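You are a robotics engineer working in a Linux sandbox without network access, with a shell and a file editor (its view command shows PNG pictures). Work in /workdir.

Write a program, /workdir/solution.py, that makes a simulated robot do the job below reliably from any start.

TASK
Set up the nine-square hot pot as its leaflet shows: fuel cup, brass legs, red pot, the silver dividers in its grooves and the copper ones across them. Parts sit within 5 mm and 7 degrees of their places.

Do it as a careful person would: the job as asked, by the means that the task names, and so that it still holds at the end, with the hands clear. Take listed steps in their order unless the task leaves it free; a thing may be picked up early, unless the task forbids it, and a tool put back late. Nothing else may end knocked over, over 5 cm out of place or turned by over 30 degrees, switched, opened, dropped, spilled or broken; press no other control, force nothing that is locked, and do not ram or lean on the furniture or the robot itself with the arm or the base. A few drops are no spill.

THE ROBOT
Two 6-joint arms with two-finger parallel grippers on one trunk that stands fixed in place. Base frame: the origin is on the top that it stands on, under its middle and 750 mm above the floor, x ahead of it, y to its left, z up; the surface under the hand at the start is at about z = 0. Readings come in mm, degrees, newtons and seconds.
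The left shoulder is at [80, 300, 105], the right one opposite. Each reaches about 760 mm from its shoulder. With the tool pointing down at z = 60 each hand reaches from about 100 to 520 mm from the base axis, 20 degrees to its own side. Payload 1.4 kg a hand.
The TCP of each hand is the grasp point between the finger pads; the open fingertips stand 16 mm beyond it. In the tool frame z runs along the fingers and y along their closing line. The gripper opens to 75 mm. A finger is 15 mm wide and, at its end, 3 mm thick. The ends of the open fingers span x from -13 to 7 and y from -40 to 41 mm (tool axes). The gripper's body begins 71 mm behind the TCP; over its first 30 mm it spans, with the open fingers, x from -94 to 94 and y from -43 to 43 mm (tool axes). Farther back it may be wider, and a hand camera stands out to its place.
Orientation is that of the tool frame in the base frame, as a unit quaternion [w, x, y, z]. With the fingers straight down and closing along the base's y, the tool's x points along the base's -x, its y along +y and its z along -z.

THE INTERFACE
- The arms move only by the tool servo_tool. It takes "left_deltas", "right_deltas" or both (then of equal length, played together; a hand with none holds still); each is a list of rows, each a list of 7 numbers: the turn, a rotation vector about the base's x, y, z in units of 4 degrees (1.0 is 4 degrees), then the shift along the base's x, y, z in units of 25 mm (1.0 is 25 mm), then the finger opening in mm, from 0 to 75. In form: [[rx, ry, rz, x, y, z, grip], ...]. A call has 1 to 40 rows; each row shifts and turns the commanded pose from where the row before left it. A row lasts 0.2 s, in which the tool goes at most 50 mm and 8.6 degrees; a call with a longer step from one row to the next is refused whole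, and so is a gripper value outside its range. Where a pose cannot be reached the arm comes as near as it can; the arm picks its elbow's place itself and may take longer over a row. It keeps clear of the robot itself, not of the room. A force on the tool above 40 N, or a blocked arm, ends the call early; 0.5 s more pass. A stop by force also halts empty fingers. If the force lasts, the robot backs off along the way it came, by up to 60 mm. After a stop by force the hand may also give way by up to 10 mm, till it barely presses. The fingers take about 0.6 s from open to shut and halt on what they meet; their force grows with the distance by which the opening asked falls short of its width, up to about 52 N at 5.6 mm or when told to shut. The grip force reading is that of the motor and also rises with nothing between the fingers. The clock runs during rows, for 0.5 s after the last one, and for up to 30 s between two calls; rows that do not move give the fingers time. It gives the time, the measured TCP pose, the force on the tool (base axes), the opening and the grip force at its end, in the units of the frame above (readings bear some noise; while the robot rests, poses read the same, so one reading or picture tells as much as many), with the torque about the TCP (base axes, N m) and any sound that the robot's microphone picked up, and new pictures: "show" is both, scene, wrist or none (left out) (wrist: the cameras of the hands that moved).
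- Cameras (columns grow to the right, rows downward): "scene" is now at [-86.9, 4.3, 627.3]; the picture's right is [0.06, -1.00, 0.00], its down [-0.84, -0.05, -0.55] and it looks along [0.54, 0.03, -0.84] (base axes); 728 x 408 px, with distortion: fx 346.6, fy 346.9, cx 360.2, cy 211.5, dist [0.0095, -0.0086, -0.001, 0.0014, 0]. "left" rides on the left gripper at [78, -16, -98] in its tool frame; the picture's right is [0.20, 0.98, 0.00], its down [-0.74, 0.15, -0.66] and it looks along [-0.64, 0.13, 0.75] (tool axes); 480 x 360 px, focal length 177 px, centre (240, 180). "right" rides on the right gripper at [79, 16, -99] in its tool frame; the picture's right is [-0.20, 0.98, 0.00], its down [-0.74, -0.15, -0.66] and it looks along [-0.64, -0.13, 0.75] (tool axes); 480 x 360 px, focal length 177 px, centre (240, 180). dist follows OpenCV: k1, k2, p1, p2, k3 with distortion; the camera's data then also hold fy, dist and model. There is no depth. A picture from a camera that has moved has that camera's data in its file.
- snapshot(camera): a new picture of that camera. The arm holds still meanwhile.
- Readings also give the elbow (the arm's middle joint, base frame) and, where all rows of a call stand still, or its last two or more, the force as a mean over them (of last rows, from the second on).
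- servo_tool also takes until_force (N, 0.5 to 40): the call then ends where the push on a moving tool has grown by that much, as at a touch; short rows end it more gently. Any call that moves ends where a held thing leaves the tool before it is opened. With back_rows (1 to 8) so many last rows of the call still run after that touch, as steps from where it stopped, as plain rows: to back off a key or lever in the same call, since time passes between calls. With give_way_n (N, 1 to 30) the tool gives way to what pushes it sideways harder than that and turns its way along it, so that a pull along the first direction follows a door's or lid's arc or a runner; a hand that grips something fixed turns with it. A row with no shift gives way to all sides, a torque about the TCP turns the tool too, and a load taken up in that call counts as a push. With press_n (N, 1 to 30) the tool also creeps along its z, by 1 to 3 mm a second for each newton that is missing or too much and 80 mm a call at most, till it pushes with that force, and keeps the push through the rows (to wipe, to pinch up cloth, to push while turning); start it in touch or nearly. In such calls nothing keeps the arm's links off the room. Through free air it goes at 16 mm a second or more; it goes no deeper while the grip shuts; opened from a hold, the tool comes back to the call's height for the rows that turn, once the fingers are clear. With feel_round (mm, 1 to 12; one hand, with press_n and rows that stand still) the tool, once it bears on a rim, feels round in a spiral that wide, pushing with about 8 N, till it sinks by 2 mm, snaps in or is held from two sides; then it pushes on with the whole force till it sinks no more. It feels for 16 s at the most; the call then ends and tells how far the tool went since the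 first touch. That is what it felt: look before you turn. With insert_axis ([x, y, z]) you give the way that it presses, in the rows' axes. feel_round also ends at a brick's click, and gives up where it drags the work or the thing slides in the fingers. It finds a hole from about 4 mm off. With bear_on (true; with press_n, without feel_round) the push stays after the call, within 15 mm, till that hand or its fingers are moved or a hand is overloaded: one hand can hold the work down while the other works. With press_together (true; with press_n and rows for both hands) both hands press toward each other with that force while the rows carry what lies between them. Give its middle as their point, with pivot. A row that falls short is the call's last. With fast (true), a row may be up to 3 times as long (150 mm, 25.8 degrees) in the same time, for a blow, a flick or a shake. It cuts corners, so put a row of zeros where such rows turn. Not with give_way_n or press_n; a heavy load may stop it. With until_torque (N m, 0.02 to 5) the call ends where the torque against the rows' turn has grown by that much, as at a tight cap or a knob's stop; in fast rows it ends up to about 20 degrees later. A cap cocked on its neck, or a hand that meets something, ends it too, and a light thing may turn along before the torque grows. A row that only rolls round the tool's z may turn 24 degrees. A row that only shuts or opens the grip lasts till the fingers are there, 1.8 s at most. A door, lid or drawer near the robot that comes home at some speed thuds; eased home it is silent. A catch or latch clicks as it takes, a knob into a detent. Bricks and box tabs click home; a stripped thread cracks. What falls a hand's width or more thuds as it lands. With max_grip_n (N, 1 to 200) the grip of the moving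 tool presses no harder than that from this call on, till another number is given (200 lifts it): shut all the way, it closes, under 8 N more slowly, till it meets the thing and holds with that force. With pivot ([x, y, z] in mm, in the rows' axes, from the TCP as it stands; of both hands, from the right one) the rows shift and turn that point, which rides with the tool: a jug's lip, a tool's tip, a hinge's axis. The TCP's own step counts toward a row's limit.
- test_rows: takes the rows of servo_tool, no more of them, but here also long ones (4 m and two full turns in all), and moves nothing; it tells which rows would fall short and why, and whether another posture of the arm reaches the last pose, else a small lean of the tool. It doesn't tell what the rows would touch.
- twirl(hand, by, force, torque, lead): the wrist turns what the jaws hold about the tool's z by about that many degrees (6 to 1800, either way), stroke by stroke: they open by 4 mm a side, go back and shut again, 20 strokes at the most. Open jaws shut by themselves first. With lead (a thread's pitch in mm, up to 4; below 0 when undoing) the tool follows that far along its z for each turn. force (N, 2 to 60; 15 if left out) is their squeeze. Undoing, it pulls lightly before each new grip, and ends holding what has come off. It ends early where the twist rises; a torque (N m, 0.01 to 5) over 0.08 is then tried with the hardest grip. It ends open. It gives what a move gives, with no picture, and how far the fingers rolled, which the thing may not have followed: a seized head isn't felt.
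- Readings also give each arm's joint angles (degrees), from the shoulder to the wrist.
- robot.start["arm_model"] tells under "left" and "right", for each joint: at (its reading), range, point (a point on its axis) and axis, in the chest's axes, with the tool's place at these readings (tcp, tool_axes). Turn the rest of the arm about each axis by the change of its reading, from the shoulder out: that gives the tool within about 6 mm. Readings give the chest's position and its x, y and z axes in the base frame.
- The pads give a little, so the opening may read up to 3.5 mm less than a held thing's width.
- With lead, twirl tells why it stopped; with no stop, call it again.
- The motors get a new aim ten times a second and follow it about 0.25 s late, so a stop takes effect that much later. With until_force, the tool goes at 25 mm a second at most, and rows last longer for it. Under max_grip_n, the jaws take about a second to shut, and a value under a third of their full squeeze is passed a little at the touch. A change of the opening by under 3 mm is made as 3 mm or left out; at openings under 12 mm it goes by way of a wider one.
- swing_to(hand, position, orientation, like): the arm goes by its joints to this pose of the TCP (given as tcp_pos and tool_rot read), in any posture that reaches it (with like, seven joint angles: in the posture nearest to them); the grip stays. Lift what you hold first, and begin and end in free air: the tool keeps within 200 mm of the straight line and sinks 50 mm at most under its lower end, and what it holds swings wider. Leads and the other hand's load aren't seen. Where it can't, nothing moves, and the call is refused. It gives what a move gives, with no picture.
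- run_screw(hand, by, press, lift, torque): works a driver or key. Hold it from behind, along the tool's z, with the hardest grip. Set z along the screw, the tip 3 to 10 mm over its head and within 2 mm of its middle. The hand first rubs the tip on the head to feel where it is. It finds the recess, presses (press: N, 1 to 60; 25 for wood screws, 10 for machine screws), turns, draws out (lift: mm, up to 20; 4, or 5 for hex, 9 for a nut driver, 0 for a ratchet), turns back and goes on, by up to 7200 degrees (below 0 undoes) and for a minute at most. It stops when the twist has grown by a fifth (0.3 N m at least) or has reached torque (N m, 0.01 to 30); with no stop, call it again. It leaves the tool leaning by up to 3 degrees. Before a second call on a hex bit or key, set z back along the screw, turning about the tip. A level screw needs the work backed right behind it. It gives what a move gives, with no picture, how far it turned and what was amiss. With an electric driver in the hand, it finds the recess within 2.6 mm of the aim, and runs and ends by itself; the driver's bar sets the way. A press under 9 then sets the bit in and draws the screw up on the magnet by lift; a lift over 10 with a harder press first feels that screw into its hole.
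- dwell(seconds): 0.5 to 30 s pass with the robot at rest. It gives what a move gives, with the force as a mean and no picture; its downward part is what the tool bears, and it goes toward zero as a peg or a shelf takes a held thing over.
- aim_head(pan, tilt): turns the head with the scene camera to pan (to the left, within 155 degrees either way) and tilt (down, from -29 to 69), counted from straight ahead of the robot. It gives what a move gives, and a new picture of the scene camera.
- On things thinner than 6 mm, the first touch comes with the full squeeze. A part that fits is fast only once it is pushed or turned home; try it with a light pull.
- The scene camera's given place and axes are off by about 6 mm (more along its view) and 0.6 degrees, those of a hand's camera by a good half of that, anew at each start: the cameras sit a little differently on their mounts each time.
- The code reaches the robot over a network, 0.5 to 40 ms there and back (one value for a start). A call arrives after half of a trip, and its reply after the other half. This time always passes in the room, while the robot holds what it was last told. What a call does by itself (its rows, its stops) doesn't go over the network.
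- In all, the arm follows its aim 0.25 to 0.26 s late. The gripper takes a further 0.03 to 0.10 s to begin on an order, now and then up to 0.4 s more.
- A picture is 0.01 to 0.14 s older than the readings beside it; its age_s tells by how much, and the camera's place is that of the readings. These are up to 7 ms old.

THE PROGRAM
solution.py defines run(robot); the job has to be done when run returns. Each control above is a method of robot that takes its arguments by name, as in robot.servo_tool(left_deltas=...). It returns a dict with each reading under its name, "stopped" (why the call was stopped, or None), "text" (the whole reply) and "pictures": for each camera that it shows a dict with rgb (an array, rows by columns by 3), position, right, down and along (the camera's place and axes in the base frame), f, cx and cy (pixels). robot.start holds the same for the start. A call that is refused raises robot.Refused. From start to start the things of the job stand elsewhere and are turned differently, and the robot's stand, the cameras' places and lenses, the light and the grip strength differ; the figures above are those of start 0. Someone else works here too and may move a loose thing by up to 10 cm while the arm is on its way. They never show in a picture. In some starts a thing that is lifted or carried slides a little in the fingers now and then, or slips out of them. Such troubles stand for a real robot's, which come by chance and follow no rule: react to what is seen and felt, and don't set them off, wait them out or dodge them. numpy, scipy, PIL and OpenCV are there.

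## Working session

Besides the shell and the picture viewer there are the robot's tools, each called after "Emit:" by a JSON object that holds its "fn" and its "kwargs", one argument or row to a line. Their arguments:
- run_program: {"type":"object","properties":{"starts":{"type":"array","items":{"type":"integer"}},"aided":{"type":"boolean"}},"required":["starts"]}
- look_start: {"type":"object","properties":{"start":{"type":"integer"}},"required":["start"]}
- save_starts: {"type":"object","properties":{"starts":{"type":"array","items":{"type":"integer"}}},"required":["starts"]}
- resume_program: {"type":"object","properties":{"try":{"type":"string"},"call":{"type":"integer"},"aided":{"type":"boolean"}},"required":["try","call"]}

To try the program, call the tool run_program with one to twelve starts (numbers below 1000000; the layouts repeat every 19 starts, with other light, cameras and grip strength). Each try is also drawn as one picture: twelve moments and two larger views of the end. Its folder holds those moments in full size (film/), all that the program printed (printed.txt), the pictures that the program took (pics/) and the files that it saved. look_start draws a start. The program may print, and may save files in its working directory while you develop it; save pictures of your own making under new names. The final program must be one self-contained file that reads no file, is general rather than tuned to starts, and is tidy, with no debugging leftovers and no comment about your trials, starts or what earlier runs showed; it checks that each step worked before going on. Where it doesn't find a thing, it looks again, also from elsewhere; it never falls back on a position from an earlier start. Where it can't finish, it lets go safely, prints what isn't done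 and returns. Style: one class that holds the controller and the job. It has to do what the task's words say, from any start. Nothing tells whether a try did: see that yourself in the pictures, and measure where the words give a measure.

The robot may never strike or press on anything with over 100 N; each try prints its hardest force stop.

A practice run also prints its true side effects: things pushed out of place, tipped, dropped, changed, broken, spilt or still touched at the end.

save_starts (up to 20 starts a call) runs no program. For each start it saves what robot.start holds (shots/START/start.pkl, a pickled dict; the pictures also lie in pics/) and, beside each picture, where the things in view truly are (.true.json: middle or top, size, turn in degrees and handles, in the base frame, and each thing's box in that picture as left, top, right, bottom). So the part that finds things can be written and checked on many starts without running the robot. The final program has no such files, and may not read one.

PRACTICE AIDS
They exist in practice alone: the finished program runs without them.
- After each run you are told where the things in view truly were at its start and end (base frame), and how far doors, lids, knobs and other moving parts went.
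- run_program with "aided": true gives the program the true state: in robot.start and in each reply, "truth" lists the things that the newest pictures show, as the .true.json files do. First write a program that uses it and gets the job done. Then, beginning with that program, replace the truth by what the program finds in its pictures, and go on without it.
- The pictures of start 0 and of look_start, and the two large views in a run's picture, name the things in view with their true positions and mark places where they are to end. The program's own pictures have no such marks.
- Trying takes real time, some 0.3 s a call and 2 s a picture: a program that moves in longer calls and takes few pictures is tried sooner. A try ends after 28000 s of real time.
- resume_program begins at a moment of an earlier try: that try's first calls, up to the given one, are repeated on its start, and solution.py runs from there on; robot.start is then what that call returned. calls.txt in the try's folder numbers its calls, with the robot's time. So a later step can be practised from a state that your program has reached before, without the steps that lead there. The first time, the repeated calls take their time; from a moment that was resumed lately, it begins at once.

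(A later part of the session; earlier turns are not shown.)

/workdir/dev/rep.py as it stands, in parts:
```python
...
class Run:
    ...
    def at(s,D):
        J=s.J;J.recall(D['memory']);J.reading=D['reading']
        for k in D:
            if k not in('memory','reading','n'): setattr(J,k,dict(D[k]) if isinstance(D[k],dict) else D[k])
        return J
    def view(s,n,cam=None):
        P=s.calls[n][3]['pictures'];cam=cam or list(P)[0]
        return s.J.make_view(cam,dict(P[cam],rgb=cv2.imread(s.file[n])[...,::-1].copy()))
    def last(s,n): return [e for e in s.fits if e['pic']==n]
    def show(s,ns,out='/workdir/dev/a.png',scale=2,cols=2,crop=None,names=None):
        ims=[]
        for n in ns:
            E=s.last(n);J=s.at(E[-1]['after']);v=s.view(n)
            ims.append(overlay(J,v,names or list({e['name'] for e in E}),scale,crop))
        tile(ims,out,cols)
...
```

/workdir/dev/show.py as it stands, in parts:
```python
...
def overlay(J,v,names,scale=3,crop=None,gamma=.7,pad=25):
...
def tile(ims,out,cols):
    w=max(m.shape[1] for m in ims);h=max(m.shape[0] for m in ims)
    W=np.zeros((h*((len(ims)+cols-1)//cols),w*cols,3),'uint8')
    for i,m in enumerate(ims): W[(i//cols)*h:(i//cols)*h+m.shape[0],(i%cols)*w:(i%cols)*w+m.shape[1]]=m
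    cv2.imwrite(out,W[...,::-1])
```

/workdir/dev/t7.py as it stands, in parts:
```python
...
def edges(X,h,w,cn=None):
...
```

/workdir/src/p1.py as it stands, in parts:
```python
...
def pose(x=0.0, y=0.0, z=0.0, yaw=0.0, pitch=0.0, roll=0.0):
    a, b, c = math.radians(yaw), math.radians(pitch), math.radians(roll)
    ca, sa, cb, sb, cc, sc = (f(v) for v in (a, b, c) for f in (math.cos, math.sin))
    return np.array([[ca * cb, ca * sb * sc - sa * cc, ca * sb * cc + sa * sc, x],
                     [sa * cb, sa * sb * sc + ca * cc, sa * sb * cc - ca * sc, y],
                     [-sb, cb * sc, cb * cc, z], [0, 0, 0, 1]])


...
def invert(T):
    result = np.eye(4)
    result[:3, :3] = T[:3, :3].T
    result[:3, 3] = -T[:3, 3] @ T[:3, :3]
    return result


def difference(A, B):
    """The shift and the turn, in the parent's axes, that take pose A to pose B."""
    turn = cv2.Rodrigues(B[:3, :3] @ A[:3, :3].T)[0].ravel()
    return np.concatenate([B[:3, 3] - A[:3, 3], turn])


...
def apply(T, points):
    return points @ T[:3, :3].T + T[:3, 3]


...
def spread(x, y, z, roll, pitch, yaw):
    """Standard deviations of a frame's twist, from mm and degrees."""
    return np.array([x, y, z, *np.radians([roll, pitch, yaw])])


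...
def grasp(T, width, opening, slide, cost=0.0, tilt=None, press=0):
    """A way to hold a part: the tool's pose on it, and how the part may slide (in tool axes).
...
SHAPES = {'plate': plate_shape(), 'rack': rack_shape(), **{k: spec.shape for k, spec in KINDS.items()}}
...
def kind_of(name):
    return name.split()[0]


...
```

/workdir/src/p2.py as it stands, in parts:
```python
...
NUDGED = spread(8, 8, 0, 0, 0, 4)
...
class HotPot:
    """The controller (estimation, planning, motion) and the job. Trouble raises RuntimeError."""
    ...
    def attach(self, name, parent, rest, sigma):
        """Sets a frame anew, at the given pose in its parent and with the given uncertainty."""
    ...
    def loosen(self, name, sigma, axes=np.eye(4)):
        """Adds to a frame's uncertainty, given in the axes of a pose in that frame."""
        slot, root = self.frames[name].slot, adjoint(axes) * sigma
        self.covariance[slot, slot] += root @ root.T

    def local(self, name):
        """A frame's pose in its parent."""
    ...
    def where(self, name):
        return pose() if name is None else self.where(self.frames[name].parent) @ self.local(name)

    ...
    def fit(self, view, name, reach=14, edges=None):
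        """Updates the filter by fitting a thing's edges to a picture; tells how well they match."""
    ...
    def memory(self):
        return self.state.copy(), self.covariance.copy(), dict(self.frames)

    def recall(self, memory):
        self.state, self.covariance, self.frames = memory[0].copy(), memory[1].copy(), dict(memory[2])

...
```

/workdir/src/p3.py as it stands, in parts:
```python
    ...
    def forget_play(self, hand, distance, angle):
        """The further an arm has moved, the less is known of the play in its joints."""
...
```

View /workdir/runs/023_start50/film.png

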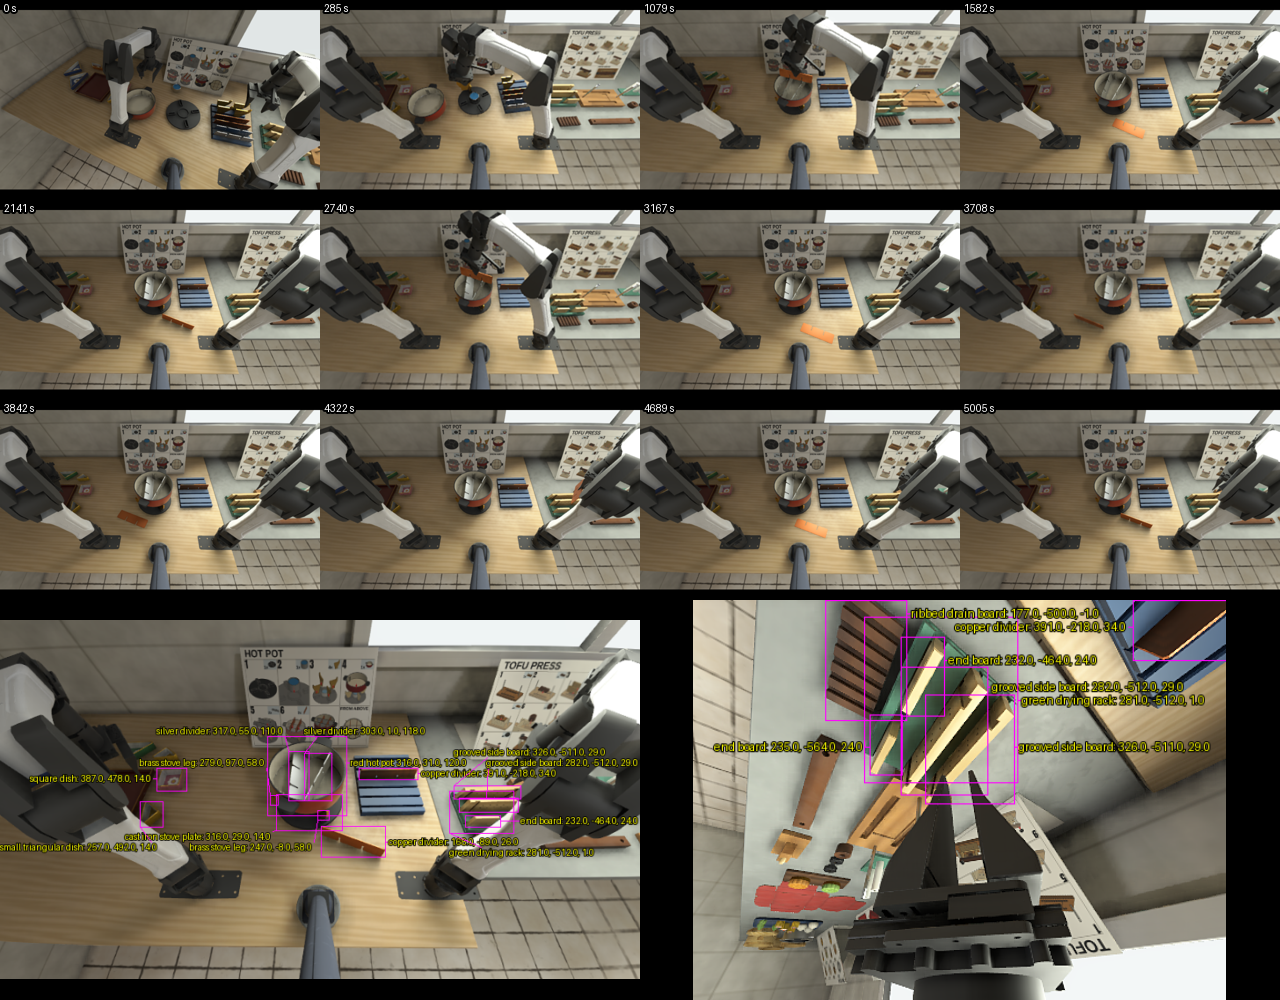

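```bash
cd /workdir; sed -n '353,381p;450,504p' runs/023_start50/trace.txt | sed 's/  */ /g' | cut -c1-130
```

```text
#289 t=535 take <silver 2 right>
 #291 r rack share 0.92 surprise 1.61 evidence 132.48 moved [-0.3 -0.1 0. ] [ 0. 0. -0.1]
 #291 r silver 2 share 1.00 surprise 0.21 evidence 8.83 moved [-0. 0.2 0. ] [-0. 0.2 -0. ]
 #295 r rack share 0.92 surprise 0.97 evidence 136.04 moved [ 0. -0.1 0. ] [0. 0. 0.]
 #295 r silver 2 share 0.95 surprise 0.20 evidence 10.14 moved [-0. -0. 0.] [-0. 0.1 -0. ]
#300 t=555 take <silver 2 left>
 #304 l silver 2 share 0.58 surprise 4.21 evidence 0.19 moved [-1.7 -0.4 -3.4] [-1.5 0.4 0.3]
 #304 l silver 2 share 0.76 surprise 3.28 evidence 6.26 moved [-3.9 4.1 -4.3] [-1.8 -0.6 2.3]
 #308 l silver 2 share 0.44 surprise 1.16 evidence -1.08 moved [-0.1 1.5 0.5] [ 0. -0.1 -0. ]
 #308 l silver 2 share 0.80 surprise 2.88 evidence 3.98 moved [-2.1 21.8 -3.4] [-0.2 0.1 1.6]
#312 ! take: the silver 2 is not between the fingers
#312 t=579 recover
#313 t=582 review
 #316 s plate share 0.94 surprise 0.89 evidence 15.17 moved [ 0. -0. 0.] [ 0. 0. -0.]
 #316 s rack share 0.62 surprise 0.54 evidence 40.36 moved [-0.1 0.3 -0. ] [ 0. 0. -0.2]
#316 t=597 take <silver 2 left>
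 #320 l silver 2 share 0.64 surprise 1.32 evidence 3.86 moved [1. 1. 0.2] [0.1 0. 0.1]
 #324 l silver 2 share 0.50 surprise 1.74 evidence 1.05 moved [-0.5 0.7 -0.1] [0. 0.1 0. ]
 #324 l silver 2 share 0.69 surprise 1.23 evidence 4.15 moved [ 1.7 -9.7 -0.1] [-0.4 -0. 0.5]
#330 ! take: the silver 2 is not between the fingers
#330 t=626 recover
#331 t=630 review
 #334 s plate share 0.92 surprise 0.81 evidence 15.32 moved [ 0. -0. 0.] [ 0. 0. -0.]
 #334 s rack share 0.62 surprise 0.39 evidence 40.95 moved [-0.1 0.1 -0. ] [ 0. 0. -0.1]
#334 t=644 take <silver 2 left>
 #338 l silver 2 share 0.58 surprise 0.84 evidence 3.27 moved [-0.1 -0.7 -0.2] [-0.1 -0. 0.1]
 #338 l silver 2 share 0.46 surprise 3.09 evidence 0.05 moved [ -7.1 -23.2 -0.1] [-1.1 0.3 2. ]
#338 ! take: the silver 2 is not where it was
#338 t=660 recover
#374 t=939 take <silver 2 right>
 #376 r silver 2 share 0.99 surprise 0.61 evidence 26.21 moved [-0.1 -0.1 0.1] [-0.3 0.2 -0.2]
 #379 r silver 2 share 0.98 surprise 0.85 evidence 26.94 moved [-0. -0. 0.1] [-0.1 -0. -0. ]
 #386 r silver 2 share 0.96 surprise 1.43 evidence 19.21 moved [ 0.8 -1.4 -3.4] [-0.6 -0.2 -0.8]
 #386 r silver 2 share 0.59 surprise 3.26 evidence 1.46 moved [-4. 2.5 35.4] [35.9 -1.8 3.2]
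 #386 r silver 2 share 0.96 surprise 1.43 evidence 19.20 moved [ 0.8 -1.4 -3.4] [-0.6 -0.2 -0.8]
 #386 r silver 2 share 0.96 surprise 1.39 evidence 19.10 moved [ 1. -0.8 2.4] [-0.4 -0.3 -0.8]
 #386 r silver 2 share 0.95 surprise 3.88 evidence 16.51 moved [ 1.1 -0.2 8.1] [-0.3 -0.4 -0.7]
 #386 r silver 2 share 0.60 surprise 2.67 evidence -0.54 moved [0.2 2.8 6.8] [ 6.7 2. -1.6]
 #386 r silver 2 share 0.37 surprise 3.10 evidence -6.74 moved [-1.8 6.7 8.9] [ 7.1 2.4 -0.2]
#386 t=958 take <silver 2 left>
 #388 r silver 2 share 0.96 surprise 1.38 evidence 26.20 moved [-2.1 1.3 -2.9] [-0.3 0.8 -0. ]
 #388 r silver 2 share 0.97 surprise 0.66 evidence 26.64 moved [-2. 1.4 -2.9] [-0.4 0.8 -0.1]
 #388 r silver 2 share 0.96 surprise 1.38 evidence 26.21 moved [-2.1 1.3 -2.9] [-0.3 0.8 -0. ]
 #388 r silver 2 share 0.97 surprise 0.69 evidence 26.57 moved [-0.4 -1. -0.7] [-0.4 0.8 -0.1]
 #388 r silver 2 share 0.97 surprise 1.92 evidence 25.35 moved [ 1.4 -3.2 1.4] [-0.4 0.7 -0.1]
 #388 r silver 2 share 0.97 surprise 3.40 evidence 23.65 moved [ 3.1 -5.5 3.5] [-0.4 0.7 -0.2]
 #388 r silver 2 share 0.97 surprise 4.92 evidence 21.36 moved [ 4.8 -7.8 5.6] [-0.5 0.6 -0.2]
 #390 l silver 2 share 0.91 surprise 1.39 evidence 16.64 moved [ 0.4 -0.6 0.2] [ 0.2 -0. -0. ]
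 #393 l silver 2 share 0.76 surprise 2.60 evidence 12.21 moved [ 0.5 0. -0.2] [-0.1 -0. -0. ]
#397 t=980 release right
 #401 l silver 2 share 0.96 surprise 0.97 evidence 18.90 moved [-0.2 -0.9 -0.9] [-0.3 0.2 -0.1]
 #401 l silver 2 share 0.96 surprise 0.78 evidence 18.96 moved [-0.2 -1. -1. ] [-0.3 0.3 -0.1]
 #401 l silver 2 share 0.96 surprise 0.97 evidence 18.89 moved [-0.2 -0.9 -0.9] [-0.3 0.2 -0.1]
 #401 l silver 2 share 0.93 surprise 1.89 evidence 18.27 moved [-1. 1.6 2.8] [-0.3 0.3 -0.2]
 #401 l silver 2 share 0.92 surprise 4.09 evidence 15.60 moved [-1.8 4.1 6.4] [-0.4 0.4 -0.3]
 #401 l silver 2 share 0.71 surprise 4.41 evidence 6.41 moved [0.8 4.4 3.8] [0.9 0.1 0. ]
 #401 l silver 2 share 0.72 surprise 5.93 evidence 3.07 moved [0.4 6.8 7.1] [ 0.9 0.1 -0. ]
#401 t=989 place <silver 2 left>
#402 t=992 line_up <silver 2 left>
 #403 l silver 2 share 0.92 surprise 1.07 evidence 14.89 moved [-0.3 0.2 -1. ] [ 0.1 -0.4 0. ]
 #403 l silver 2 share 0.92 surprise 0.82 evidence 14.97 moved [-0.3 0.2 -1.1] [ 0.1 -0.4 0. ]
 #403 l silver 2 share 0.92 surprise 1.06 evidence 14.90 moved [-0.3 0.2 -1. ] [ 0.1 -0.4 0. ]
 #403 l silver 2 share 0.82 surprise 1.80 evidence 13.43 moved [0. 0.1 3.4] [ 0. -0.1 -0.1]
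 #403 l silver 2 share 0.82 surprise 4.41 evidence 9.98 moved [0.2 0. 8.5] [ 0. 0.1 -0.2]
 #403 l silver 2 share 0.74 surprise 5.49 evidence 2.77 moved [1.9 0.4 8.6] [ 0.6 -0.9 -0.5]
 #403 l silver 2 share 0.25 surprise 0.86 evidence -6.19 moved [-0. -0.2 -0.5] [-0.3 -0.4 -0.1]
 #403 l pot share 0.72 surprise 3.01 evidence 35.50 moved [ 0. 0.1 -0. ] [0. 0. 0.]
 #407 l silver 2 share 0.90 surprise 1.05 evidence 14.34 moved [-0.3 0.2 -0.8] [ 0.1 -0.4 0.1]
 #407 l silver 2 share 0.90 surprise 0.87 evidence 14.43 moved [-0.3 0.2 -0.9] [ 0.1 -0.4 0. ]
 #407 l silver 2 share 0.90 surprise 1.06 evidence 14.40 moved [-0.3 0.2 -0.8] [ 0.1 -0.4 0.1]
 #407 l silver 2 share 0.88 surprise 2.02 evidence 13.55 moved [-0.1 0.2 3.9] [ 0.1 -0.2 -0.1]
 #407 l silver 2 share 0.88 surprise 4.58 evidence 9.49 moved [0.1 0.2 9. ] [ 0.1 0. -0.2]
 #407 l silver 2 share 0.73 surprise 5.72 evidence 2.45 moved [1.9 0.5 9. ] [ 0.5 -1.1 -0.4]
 #407 l silver 2 share 0.35 surprise 1.02 evidence -5.08 moved [ 0.4 -0.3 -0.5] [-0.4 -0.9 -0.2]
 #407 l pot share 0.79 surprise 1.14 evidence 37.29 moved [0. 0. 0.] [ 0. 0. -0.]
#407 t=996 lower <silver 2 left>
#419 t=1016 release left
 #422 l pot share 0.75 surprise 1.72 evidence 34.52 moved [-0. -0. 0.] [0. 0. 0.]
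 #422 l silver 2 share 0.80 surprise 2.80 evidence 10.30 moved [-0.1 4.1 -2.5] [3.4 0.9 0.7]
 #422 l silver 2 share 0.80 surprise 1.37 evidence 12.10 moved [ 0.3 0.3 -0. ] [-0.1 0. 0.2]
#422 t=1020 review
 #424 s plate share 0.94 surprise 0.63 evidence 15.17 moved [ 0. -0. 0.] [-0. 0. -0.]
 #424 s rack share 0.61 surprise 0.31 evidence 40.40 moved [-0. 0. -0.] [ 0. 0. -0.]
#424 t=1024 take <copper 1 right>
```

```bash
cd /workdir; cat > dev/t41.py <<'EOF'
import sys; sys.path.insert(0,'/workdir/dev')
from rep import *
R=Run('023_start50')
for n in list(range(296,313))+list(range(322,331)):
    c=R.calls[n];print(n,c[1],c[3].get('left_gripper_width'),c[3].get('right_gripper_width'),c[3].get('left_finger_force'),np.round(c[3].get('left_tcp_pos',0)))
R.show(eval(sys.argv[1]),scale=1,cols=3)
EOF
python dev/t41.py "[e['pic'] for e in R.fits if 297<=e['pic']<=338 and e['name']=='silver 2']" | head -30
```

```text
296 servo_tool 16.4 15.6 0.0 [263. 472. 175.]
297 servo_tool 16.4 15.6 0.1 [263. 472. 175.]
298 servo_tool 16.4 2.3 0.1 [263. 472. 175.]
299 servo_tool 16.4 2.3 0.1 [263. 472. 175.]
300 snapshot None None None 0
301 servo_tool 16.4 2.0 0.0 [263. 472. 175.]
302 snapshot None None None 0
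303 servo_tool 16.4 2.0 0.0 [386.  24. 267.]
304 snapshot None None None 0
305 servo_tool 16.4 2.0 0.0 [389.  15. 245.]
306 servo_tool 16.4 2.0 0.2 [391.  13. 249.]
307 servo_tool 16.4 2.0 0.1 [390.  13. 247.]
308 snapshot None None None 0
309 servo_tool 16.4 2.0 0.1 [409.  10. 219.]
310 servo_tool 0.0 2.0 37.3 [409.  10. 217.]
311 servo_tool 16.0 2.0 0.0 [409.  10. 218.]
312 servo_tool 16.0 2.0 0.2 [375.  44. 255.]
322 servo_tool 16.0 2.0 0.0 [313. 146. 245.]
323 servo_tool 16.0 2.0 0.1 [313. 144. 246.]
324 snapshot None None None 0
325 servo_tool 16.0 2.0 0.2 [340. 126. 215.]
326 servo_tool 16.0 2.0 0.1 [339. 126. 214.]
327 servo_tool 16.0 2.0 0.0 [340. 126. 215.]
328 servo_tool 0.0 2.0 41.4 [340. 126. 216.]
329 servo_tool 16.0 2.0 0.0 [340. 126. 216.]
330 servo_tool 16.0 2.0 0.0 [304. 138. 264.]
```

```bash
cd /workdir; cat > dev/t41.py <<'EOF'
import sys; sys.path.insert(0,'/workdir/dev')
from rep import *
R=Run(sys.argv[1]);ims=[]
for n in eval(sys.argv[2]):
    E=R.last(n) or [e for e in R.log if e['kind']=='snap' and e['pic']==n]
    # state after the picture has been used: the next log entry's 'before'
    i=max(k for k,e in enumerate(R.log) if e is E[-1]);nxt=next(e for e in R.log[i+1:] if 'before' in e)
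    J=R.at(dict(nxt['before'],reading=E[-1]['before']['reading']));v=R.view(n)
    im=overlay(J,v,sys.argv[3].split(','),int(sys.argv[4]) if len(sys.argv)>4 else 1);cv2.putText(im,str(n),(3,14),0,.5,(255,255,0));ims.append(im)
tile(ims,'/workdir/dev/a.png',3 if len(sys.argv)<5 else 2)
EOF
python dev/t41.py 023_start50 "[295,300,302,304,308,320]" "silver 2"; python - <<'EOF'
import sys; sys.path.insert(0,'/workdir/dev')
from rep import *
R=Run('023_start50')
for e in R.log:
    if e['kind']=='take' and 289<=e['before']['n']<=386:
        p=e['a'][0];G=p['grasp'].pose;print(e['before']['n'],p['hand'],(G@pose(-4))[:3,3],np.degrees(np.arctan2(G[2,0],-G[2,2])).round(),G[:3,2],p['cost'])
EOF
```

```text
289 right [78. -0. 36.] -25.0 [-0.4  0.  -0.9] 23.06679753763232
300 left [-40.   0.  36.] -30.0 [ 0.5  0.  -0.9] 4.181938408203543
316 left [-40.   0.  36.] -20.0 [ 0.3  0.  -0.9] 1.792775692653133
334 left [-40.   0.  36.] -25.0 [ 0.4  0.  -0.9] 2.1360169204807935
374 right [-56.  -18.5  26. ] -25.0 [ 0.4  0.9 -0. ] 33.576286586742356
386 left [ 0.  0. 36.] -20.0 [ 0.3  0.  -0.9] 0.518489435428114
```

View /workdir/dev/a.png

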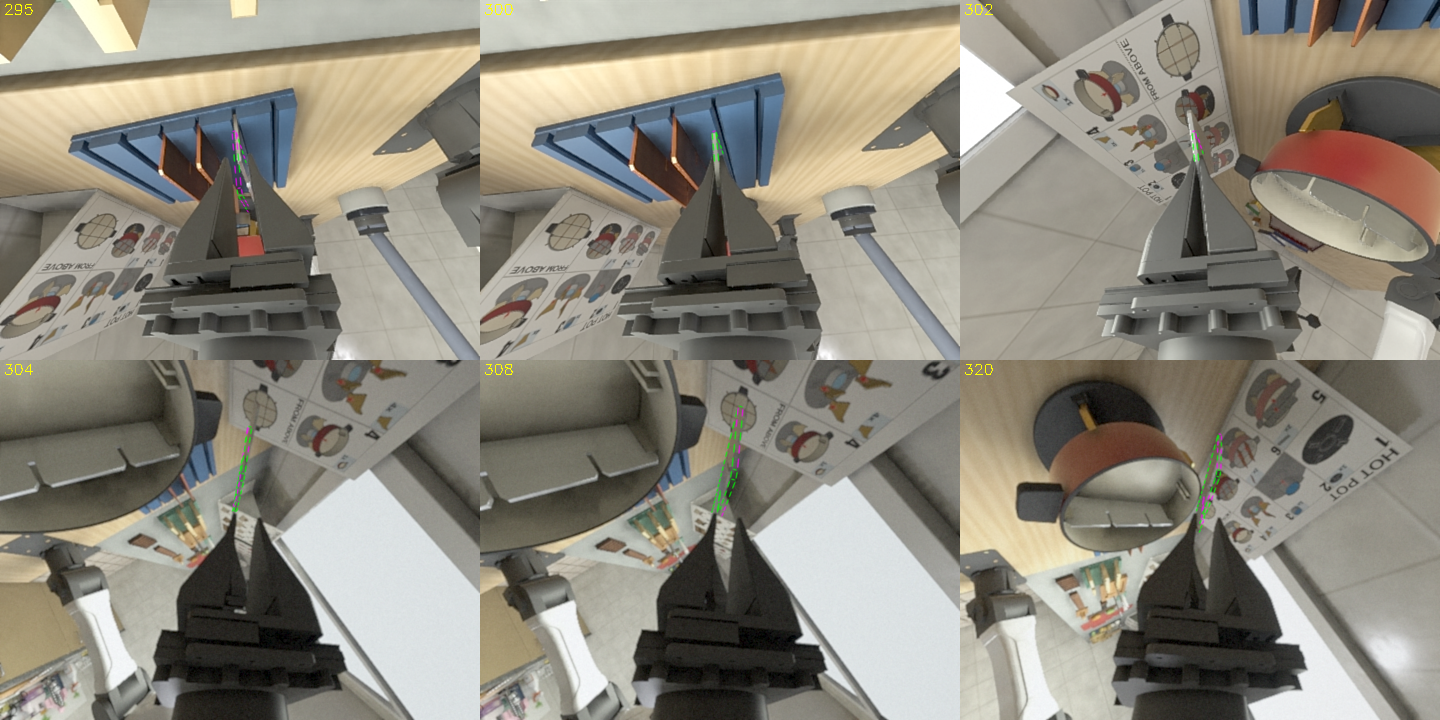

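```bash
cd /workdir; cat > dev/t42.py <<'EOF'
import sys; sys.path.insert(0,'/workdir/dev')
from rep import *
R=Run(sys.argv[1]);ims=[];name=sys.argv[3];crop=eval(sys.argv[4])
for n in eval(sys.argv[2]):
    E=[e for e in R.last(n) if e['name']==name];v=R.view(n)
    J=R.at(E[0]['before']);ims.append(overlay(J,v,[],3,crop));ims.append(overlay(J,v,[name],3,crop))
    J=R.at(E[-1]['after']);ims.append(overlay(J,v,[name],3,crop))
tile(ims,'/workdir/dev/a.png',3)
EOF
python dev/t42.py 023_start50 "[304,308]" "silver 2" "(170,30,320,190)"
```

```text
(no output)
```

View /workdir/dev/a.png

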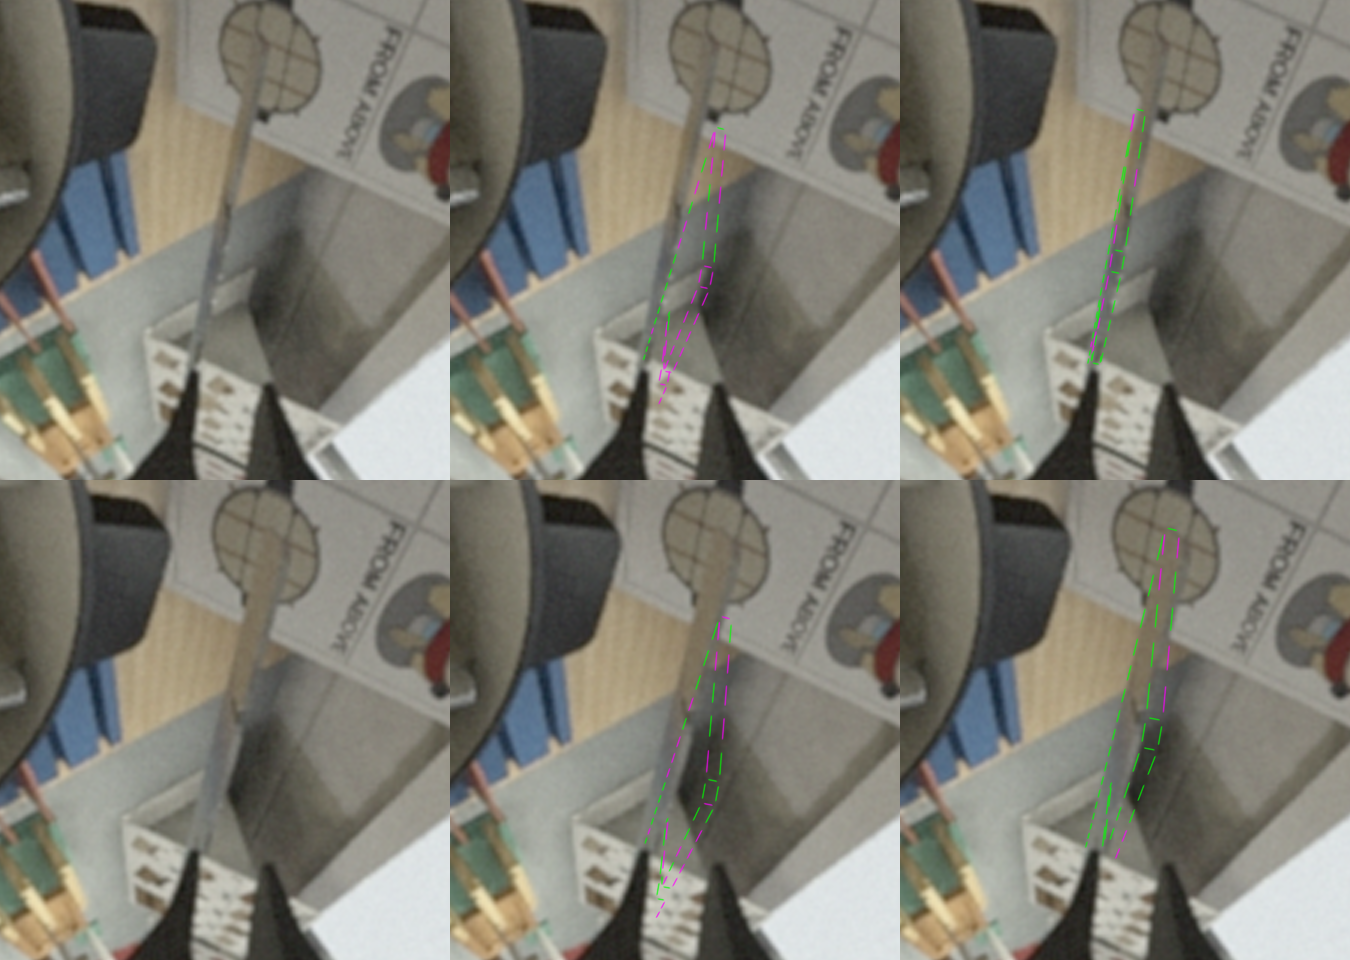

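```bash
cd /workdir; cat > dev/t43.py <<'EOF'
import sys; sys.path.insert(0,'/workdir/dev')
from rep import *
R=Run('023_start50');name='silver 2';ims=[]
e0=[e for e in R.last(304) if e['name']==name][0];J=R.at(e0['before']);G=J.grasp['right'].pose
snap={e['pic']:e for e in R.log if e['kind']=='snap'}
res=[]
for pitch in range(-40,41,5):
  for dx,dz in ((0,0),(0,8),(8,0),(-8,0),(0,16)):
    J=R.at(e0['before']);J.attach(name,'right',pose(dx,0,dz,pitch=pitch)@invert(G),np.zeros(6));J.loosen(name,spread(4,.15,4,.3,4,.3),G)
    ev=[]
    for n in (302,304,308):
        J.reading=snap[n]['before']['reading'];J.forget_play('left',50,10);m=HotPot.fit(J,R.view(n),name,6);ev.append((round(float(m.share),2),round(float(m.evidence),1)))
    d=difference(pose(),J.local(name)@G);res.append((sum(e[1] for e in ev),pitch,dx,dz,ev,d[:3].round(1),np.degrees(d[3:]).round(1),J.memory()))
res.sort(key=lambda r:-r[0])
for r in res[:6]: print(r[:-1])
J.recall(res[0][-1])
for n in (300,302,308):
    J.reading=snap[n]['before']['reading'];ims.append(overlay(J,R.view(n),[name],3,(170,30,320,190)))
for n in (300,302,308): ims.append(overlay(J,R.view(n),[],3,(170,30,320,190)))
tile(ims,'/workdir/dev/a.png',3)
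EOF
python dev/t43.py
```

```text
(27.3, 25, 0, 16, [(0.85, 6.5), (0.82, 10.0), (0.9, 10.8)], array([ 4.9, -0.1, 13.7]), array([-0.2, 29.2, -0.2]))
(26.1, 30, 0, 16, [(0.79, 5.4), (0.84, 10.1), (0.89, 10.6)], array([ 4.8, -0.1, 13.8]), array([-0.2, 29.5, -0.3]))
(24.5, 30, 0, 8, [(0.82, 6.7), (0.83, 8.8), (0.83, 9.0)], array([ 6. ,  0.1, 10.6]), array([-0.2, 28.9, -0.2]))
(24.5, 35, 0, 8, [(0.76, 4.0), (0.84, 9.6), (0.96, 10.9)], array([ 3.6,  0. , 11.9]), array([-0.3, 31.5, -0.3]))
(24.200000000000003, 35, 0, 0, [(0.95, 4.1), (0.84, 9.8), (0.91, 10.3)], array([1.3, 0. , 9.3]), array([-0.2, 33.2, -0.1]))
(24.2, 20, 8, 0, [(1.0, 6.1), (0.8, 8.7), (0.84, 9.4)], array([ 6.2,  0.1, 10.6]), array([-0.2, 27.3, -0.3]))
```

View /workdir/dev/a.png

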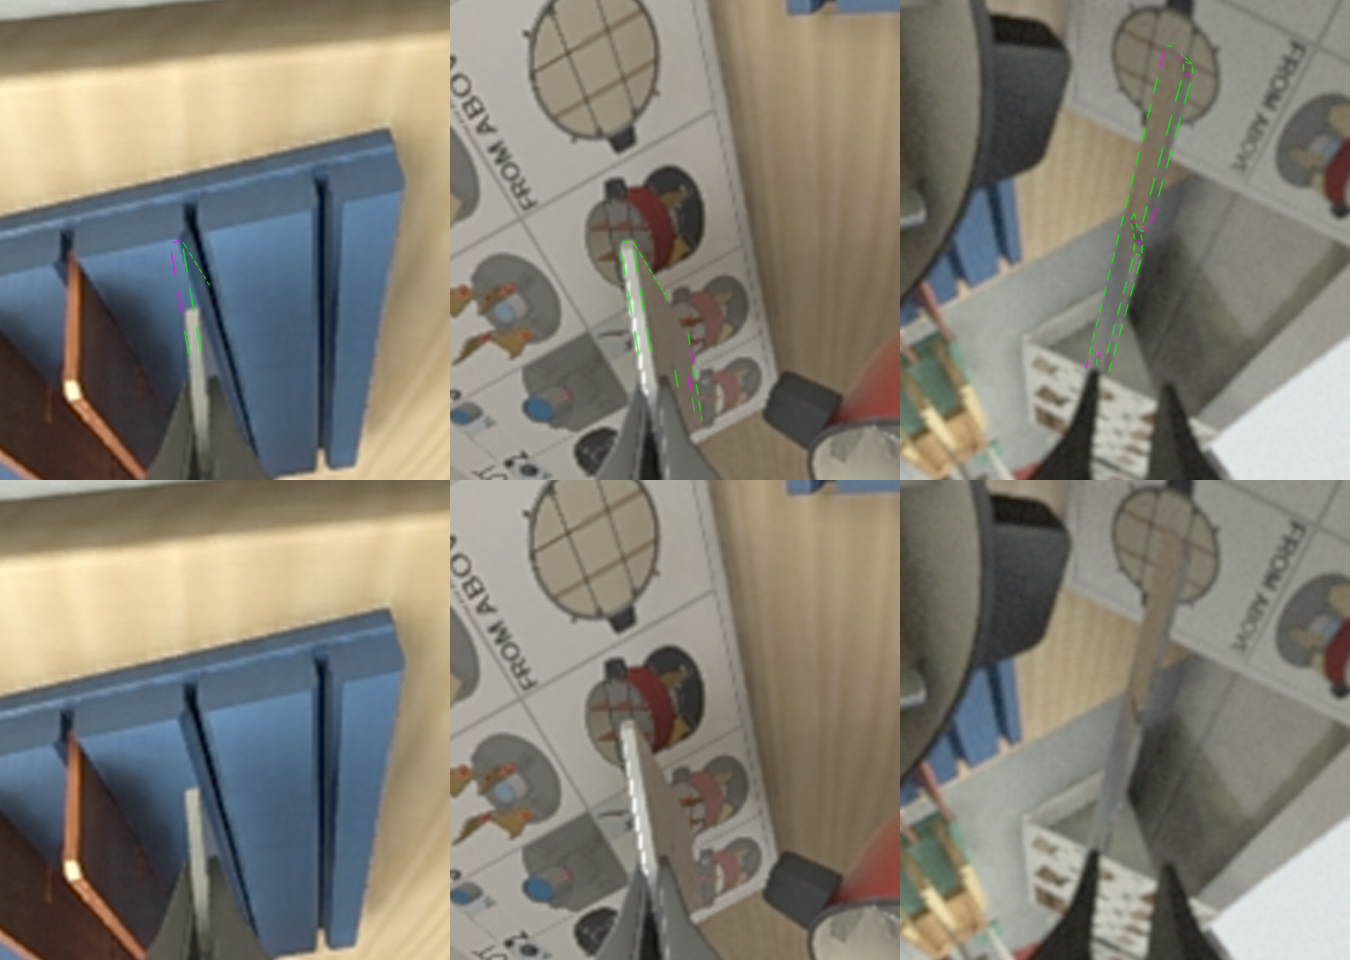

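```bash
cd /workdir; python dev/t41.py 023_start50 "[401,407,422,436]" "silver 2,pot" 2; python - <<'EOF'
import sys; sys.path.insert(0,'/workdir/dev')
from rep import *
R=Run('023_start50')
for n in range(405,423):
    c=R.calls[n]
    if c[1]=='servo_tool': print(n,np.round(c[3]['left_tcp_pos'],1),c[3].get('left_mean force'),c[3]['left_gripper_width'],c[3].get('sound'),np.array(c[2]['left_deltas'])[:,3:6].sum(0)*25)
im=cv2.imread('/workdir/dev/a.png');cv2.imwrite('/workdir/dev/a.png',cv2.resize(im,None,fx=.8,fy=.8,interpolation=cv2.INTER_AREA))
EOF
```

```text
405 [319.9  65.1 193.8] [0.06, -0.09, -0.09] 2.3 None [ 0.2 -0.6  1.4]
406 [320.8  65.  195. ] [2.51, -2.53, 1.0] 2.3 None [ 0.4 -0.3  1.2]
408 [320.2  63.7 176.8] [2.48, -2.12, 1.19] 2.3 None [  0.1  -0.3 -19.1]
409 [320.9  64.  177.5] [-2.16, 1.86, 0.09] 2.3 None [ 0.2  0.6 -0.5]
410 [319.8  64.4 175.7] [1.18, -1.15, 0.25] 2.3 None [-0.4  0.4 -1. ]
411 [320.   64.5 175.8] [1.37, -1.05, 0.08] 2.3 None [0.5 0.  0.4]
412 [319.8  64.1 167.9] [2.16, -1.49, 0.6] 2.3 None [-0.1 -0.5 -8. ]
413 [319.4  64.8 161.3] [2.71, -1.88, 0.8] 2.3 None [-0.  -0.2 -7. ]
414 [320.4  64.3 154.2] [1.72, -1.63, 0.36] 2.3 None [-0.  -0.1 -7. ]
415 [319.   64.2 147.3] [2.01, -1.43, 0.3] 2.3 None [-0.  -0.1 -7. ]
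416 [318.9  64.5 141.5] [2.51, -1.72, 0.74] 2.3 None [-0.  -0.1 -7. ]
417 [319.8  64.4 135.5] [0.93, -0.71, 0.69] 2.3 None [-0.  -0.1 -7. ]
418 [321.2  63.3 128.7] [1.52, -1.57, 4.51] 2.3 None [-0.  -0.1 -7. ]
419 [321.2  64.2 130.5] [-1.32, 1.01, 0.09] 2.3 None [0. 0. 4.]
420 [321.5  64.  130.9] [-1.18, 0.93, -1.61] 16.4 None [0. 0. 0.]
421 [302.8  70.2 189.3] [0.08, 0.53, -1.63] 16.4 None [-19.    7.7  58.9]
```

View /workdir/dev/a.png

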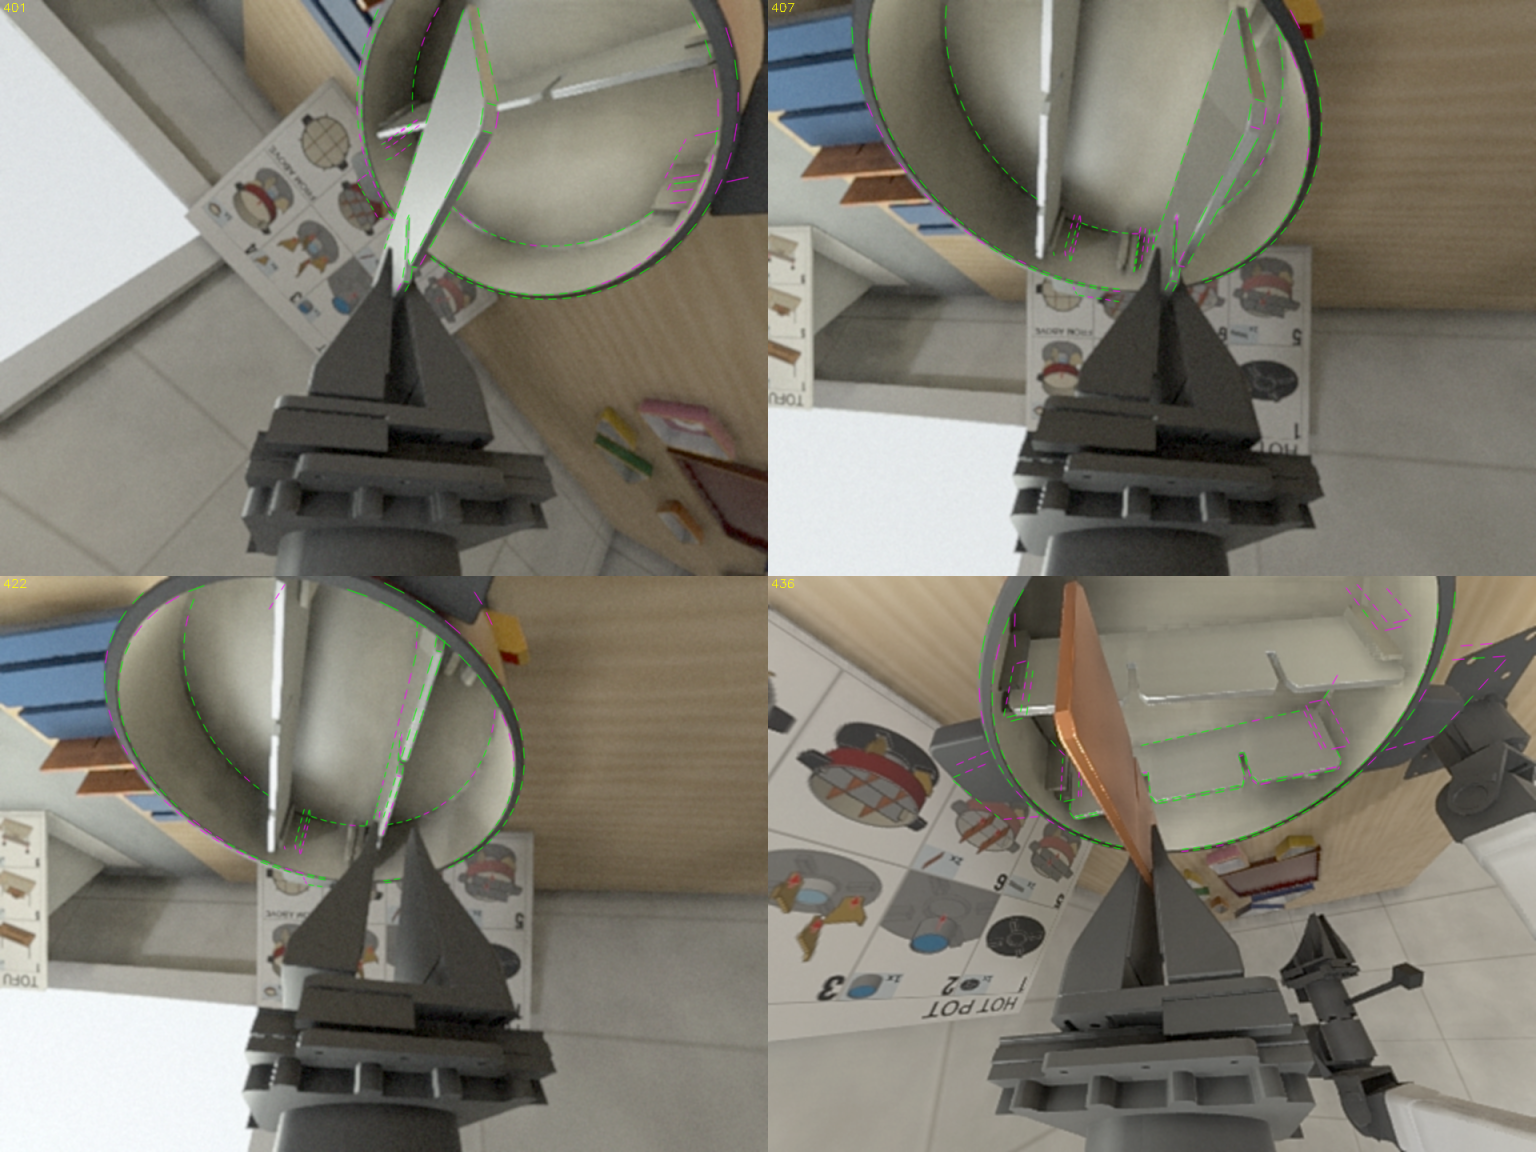

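```bash
cd /workdir; cat > dev/t44.py <<'EOF'
import sys; sys.path.insert(0,'/workdir/dev')
from rep import *
R=Run('023_start50')
S=[e for e in R.log if e['kind']=='snap' and e['camera']=='scene']
prev=None
for e in S:
    v=R.view(e['pic']);J=R.at(e['before']);g=v.image[150:240,545:600]
    ch=0 if prev is None else np.abs(cv2.GaussianBlur(g-prev,(0,0),1)).mean();prev=g
    out=''
    if 'pot' in J.seated and e['pic']<430:
        m=J.memory();r0=HotPot.fit(J,v,'pot');A=J.where('pot');J.recall(m);J.loosen('pot',NUDGED);r1=HotPot.fit(J,v,'pot');d=difference(A,J.where('pot'))
        out=f'pot as is {r0.share:.2f} {r0.evidence:.0f} | nudged {r1.share:.2f} {r1.evidence:.0f} {d[:3]} {np.degrees(d[3:])}'
    if out or ch>.2: print(e['pic'],f't={e["before"]["reading"]["t"]:.0f} green change {ch:.2f}',J.held,out)
EOF
python dev/t44.py; cat dev/slides2.py | head -30
```

```text
33 t=74 green change 0.20 {'left': None, 'right': None} 
126 t=256 green change 0.33 {'left': None, 'right': None} 
257 t=476 green change 0.12 {'left': None, 'right': None} pot as is 0.85 41 | nudged 0.89 44 [-1.2 -0.2  0.1] [-0.  0.  0.]
289 t=535 green change 0.08 {'left': None, 'right': None} pot as is 0.89 41 | nudged 0.90 43 [-0.8 -0.3  0.1] [-0.   0.  -0.1]
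316 t=597 green change 1.41 {'left': None, 'right': 'silver 2'} pot as is 0.90 41 | nudged 0.89 43 [-0.8 -0.2  0.1] [-0.   0.  -0.2]
334 t=644 green change 0.79 {'left': None, 'right': 'silver 2'} pot as is 0.89 41 | nudged 0.90 43 [-0.9 -0.2  0.1] [-0.  -0.  -0.2]
346 t=691 green change 0.45 {'left': None, 'right': None} pot as is 0.76 29 | nudged 0.88 41 [ 0.7  1.4 -0.1] [ 0.  -0.  -9.5]
347 t=691 green change 0.07 {'left': None, 'right': None} pot as is 0.73 27 | nudged 0.88 41 [ 0.7  1.5 -0.1] [ 0.  -0.  -9.6]
355 t=795 green change 0.16 {'left': None, 'right': None} pot as is 0.77 29 | nudged 0.88 41 [ 0.3  1.4 -0. ] [ 0.   0.  -9.5]
365 t=836 green change 0.40 {'left': None, 'right': None} pot as is 0.77 29 | nudged 0.85 40 [ 0.3  1.4 -0. ] [ 0.   0.  -9.4]
366 t=836 green change 0.07 {'left': None, 'right': None} pot as is 0.79 31 | nudged 0.87 41 [ 0.3  1.3 -0. ] [ 0.   0.  -9.4]
374 t=939 green change 0.18 {'left': None, 'right': None} pot as is 0.78 31 | nudged 0.87 40 [ 0.2  1.3 -0. ] [ 0.   0.  -9.5]
424 t=1024 green change 0.71 {'left': None, 'right': None} pot as is 0.84 32 | nudged 0.89 39 [ 0.7  0.9 -0. ] [ 0.   0.  -9.4]
525 t=1170 green change 0.96 {'left': None, 'right': 'copper 1'} 
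714 t=1443 green change 0.49 {'left': None, 'right': None} 
733 t=1581 green change 0.42 {'left': None, 'right': None} 
862 t=1860 green change 0.40 {'left': None, 'right': 'copper 1'} 
1048 t=2141 green change 0.47 {'left': None, 'right': None} 
1067 t=2277 green change 0.41 {'left': None, 'right': None} 
1221 t=2602 green change 0.39 {'left': None, 'right': 'copper 1'} 
1325 t=2754 green change 0.23 {'left': None, 'right': 'copper 1'} 
1449 t=2935 green change 0.50 {'left': None, 'right': None} 
1601 t=3360 green change 0.49 {'left': None, 'right': 'copper 1'} 
1841 t=3708 green change 0.43 {'left': None, 'right': None} 
2008 t=4145 green change 0.57 {'left': None, 'right': 'copper 1'} 
2257 t=4512 green change 0.49 {'left': None, 'right': None} 
2264 t=4558 green change 0.77 {'left': None, 'right': None} 
2282 t=4689 green change 0.42 {'left': None, 'right': None} 
import sys,glob,collections; sys.path.insert(0,'/workdir/dev')
from rep import *
for d in sorted(glob.glob('/workdir/runs/01[023]*')):
    R=Run(d);out=[];last=None
    for f in R.fits:
        n=f['name'];h=f['camera']
        if h!='scene' and f['before']['held'][h]==n and f['r']['share']>.7:
            J=R.at(f['before']);A=J.local(n);J=R.at(f['after']);B=J.local(n);H=J.where(h)
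            t=difference(invert(A),invert(B));s=size(t)
            w=H[:3,:3]@(apply(B,apply(invert(A),np.zeros(3))))
            if s[0]>6 or s[1]>4: out.append(f"{f['pic']} {n} {w.round()} {s[1]:.0f}d {f['r']['share']:.2f}")
    if out: print(d[-11:],'; '.join(dict.fromkeys(out))[:500])
```

```bash
cd /workdir; cat > dev/t45.py <<'EOF'
import sys,glob; sys.path.insert(0,'/workdir/dev')
from rep import *
rows=[]
for d in sorted(glob.glob('/workdir/runs/01[34]*')+glob.glob('/workdir/runs/02[23]*')):
    R=Run(d);out=[]
    for e in R.log:
        if e['kind']=='release':
            h=e['a'][0];D=e['before'];n=D['held'][h]
            prev=[f for f in R.log[:R.log.index(e) if False else next(i for i,x in enumerate(R.log) if x is e)] if 'before' in f and f['before']['memory'][2][n].parent==h]
            if not prev or not hasattr(D['grasp'][h],'first'): continue
            J=R.at(prev[-1]['before']);G=D['grasp'][h].first;t=difference(pose(),J.local(n)@G);c=apply(invert(G),SHAPES[kind_of(n)].centre)
            lever=np.linalg.norm(c[[0,2]]);rows.append((d[-11:],kind_of(n),lever,t[0],t[2],np.degrees(t[4])))
            if np.hypot(t[0],t[2])>7 or abs(np.degrees(t[4]))>4: out.append(f'{n} c({c[0]:.0f},{c[2]:.0f}) d({t[0]:.0f},{t[2]:.0f}) {np.degrees(t[4]):.0f}°')
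    if out: print(d[-11:],'; '.join(out)[:260])
A=np.array([r[2:] for r in rows if r[1] in('silver','copper')])
for a,b in ((0,20),(20,35),(35,50),(50,65),(65,99)):
    m=(A[:,0]>=a)&(A[:,0]<b);print(a,b,m.sum(),np.percentile(abs(A[m,3]),[50,90,100]) if m.any() else '')
EOF
python dev/t45.py
```

```text
014_start24 cup c(-1,11) d(5,5) -3°; leg 2 c(-2,12) d(14,25) -1°
022_start46 silver 2 c(-70,42) d(1,1) 5°; copper 1 c(-1,9) d(3,8) -0°
022_start47 leg 4 c(-3,13) d(8,20) 1°; silver 1 c(49,-14) d(11,28) -1°; copper 1 c(-1,9) d(6,16) 1°
023_start50 leg 1 c(3,11) d(5,19) -3°; leg 3 c(4,10) d(5,13) -2°; silver 2 c(-70,42) d(-13,7) -1°; copper 1 c(0,9) d(-1,1) 7°; copper 1 c(0,9) d(4,9) -6°; copper 1 c(0,9) d(6,14) -4°
0 20 100 [0.4 1.4 6.7]
20 35 1 [1.7 1.7 1.7]
35 50 24 [0.5 1.2 1.7]
50 65 10 [0.5 0.9 3.4]
65 99 27 [0.5 1.1 4.5]
```

```bash
cd /workdir; cat > dev/t46.py <<'EOF'
# holds in which the own camera saw too little; weights; pot/plate yaw hypotheses
import sys,glob,collections; sys.path.insert(0,'/workdir/dev')
from rep import *
C=collections.Counter();W=collections.defaultdict(list)
for d in sorted(glob.glob('/workdir/runs/02[23]*')):
    if 'start50' in d: continue
    R=Run(d)
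    for i,e in enumerate(R.log):
        if e['kind']=='take':
            p=e['a'][0];j=next(k for k in range(i+1,len(R.log)) if R.log[k]['kind'] in('take','place','recover'))
            seen=any(f['kind']=='fit' and f['name']==p['name'] and f['before']['held'][p['hand']]==p['name'] and f['camera']==p['hand'] for f in R.log[i:j])
            G=p['grasp'].pose;ext=apply(invert(G),SHAPES[kind_of(p['name'])].edges[:,0])[:,0].max()
            C[kind_of(p['name']),R.log[j]['kind'],seen,int(ext//15*15)]+=1
        if e['kind']=='lower':
            p=e['a'][0];W[kind_of(p['name'])].append(e['before']['reading'][p['hand']+'_ft_force'][2])
for k in sorted(C): print(k,C[k])
print({k:round(float(np.median(v)),1) for k,v in W.items()})
EOF
python dev/t46.py
```

```text
('copper', 'place', True, 75) 42
('copper', 'take', True, 75) 1
('copper', 'take', True, 90) 1
('cup', 'place', True, 15) 8
('cup', 'place', True, 30) 13
('leg', 'place', True, 15) 36
('leg', 'place', True, 30) 48
('leg', 'take', False, 0) 1
('leg', 'take', True, 30) 1
('pot', 'place', True, 90) 7
('pot', 'place', True, 105) 14
('silver', 'place', True, 45) 17
('silver', 'place', True, 60) 1
('silver', 'place', True, 75) 6
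('silver', 'place', True, 90) 15
('silver', 'place', True, 120) 1
('silver', 'place', True, 135) 2
('silver', 'take', False, 0) 2
('silver', 'take', False, 15) 15
('silver', 'take', True, 90) 1
('silver', 'take', True, 135) 1
{'cup': -1.0, 'leg': -2.2, 'pot': -5.4, 'silver': -0.1, 'copper': -0.4}
```

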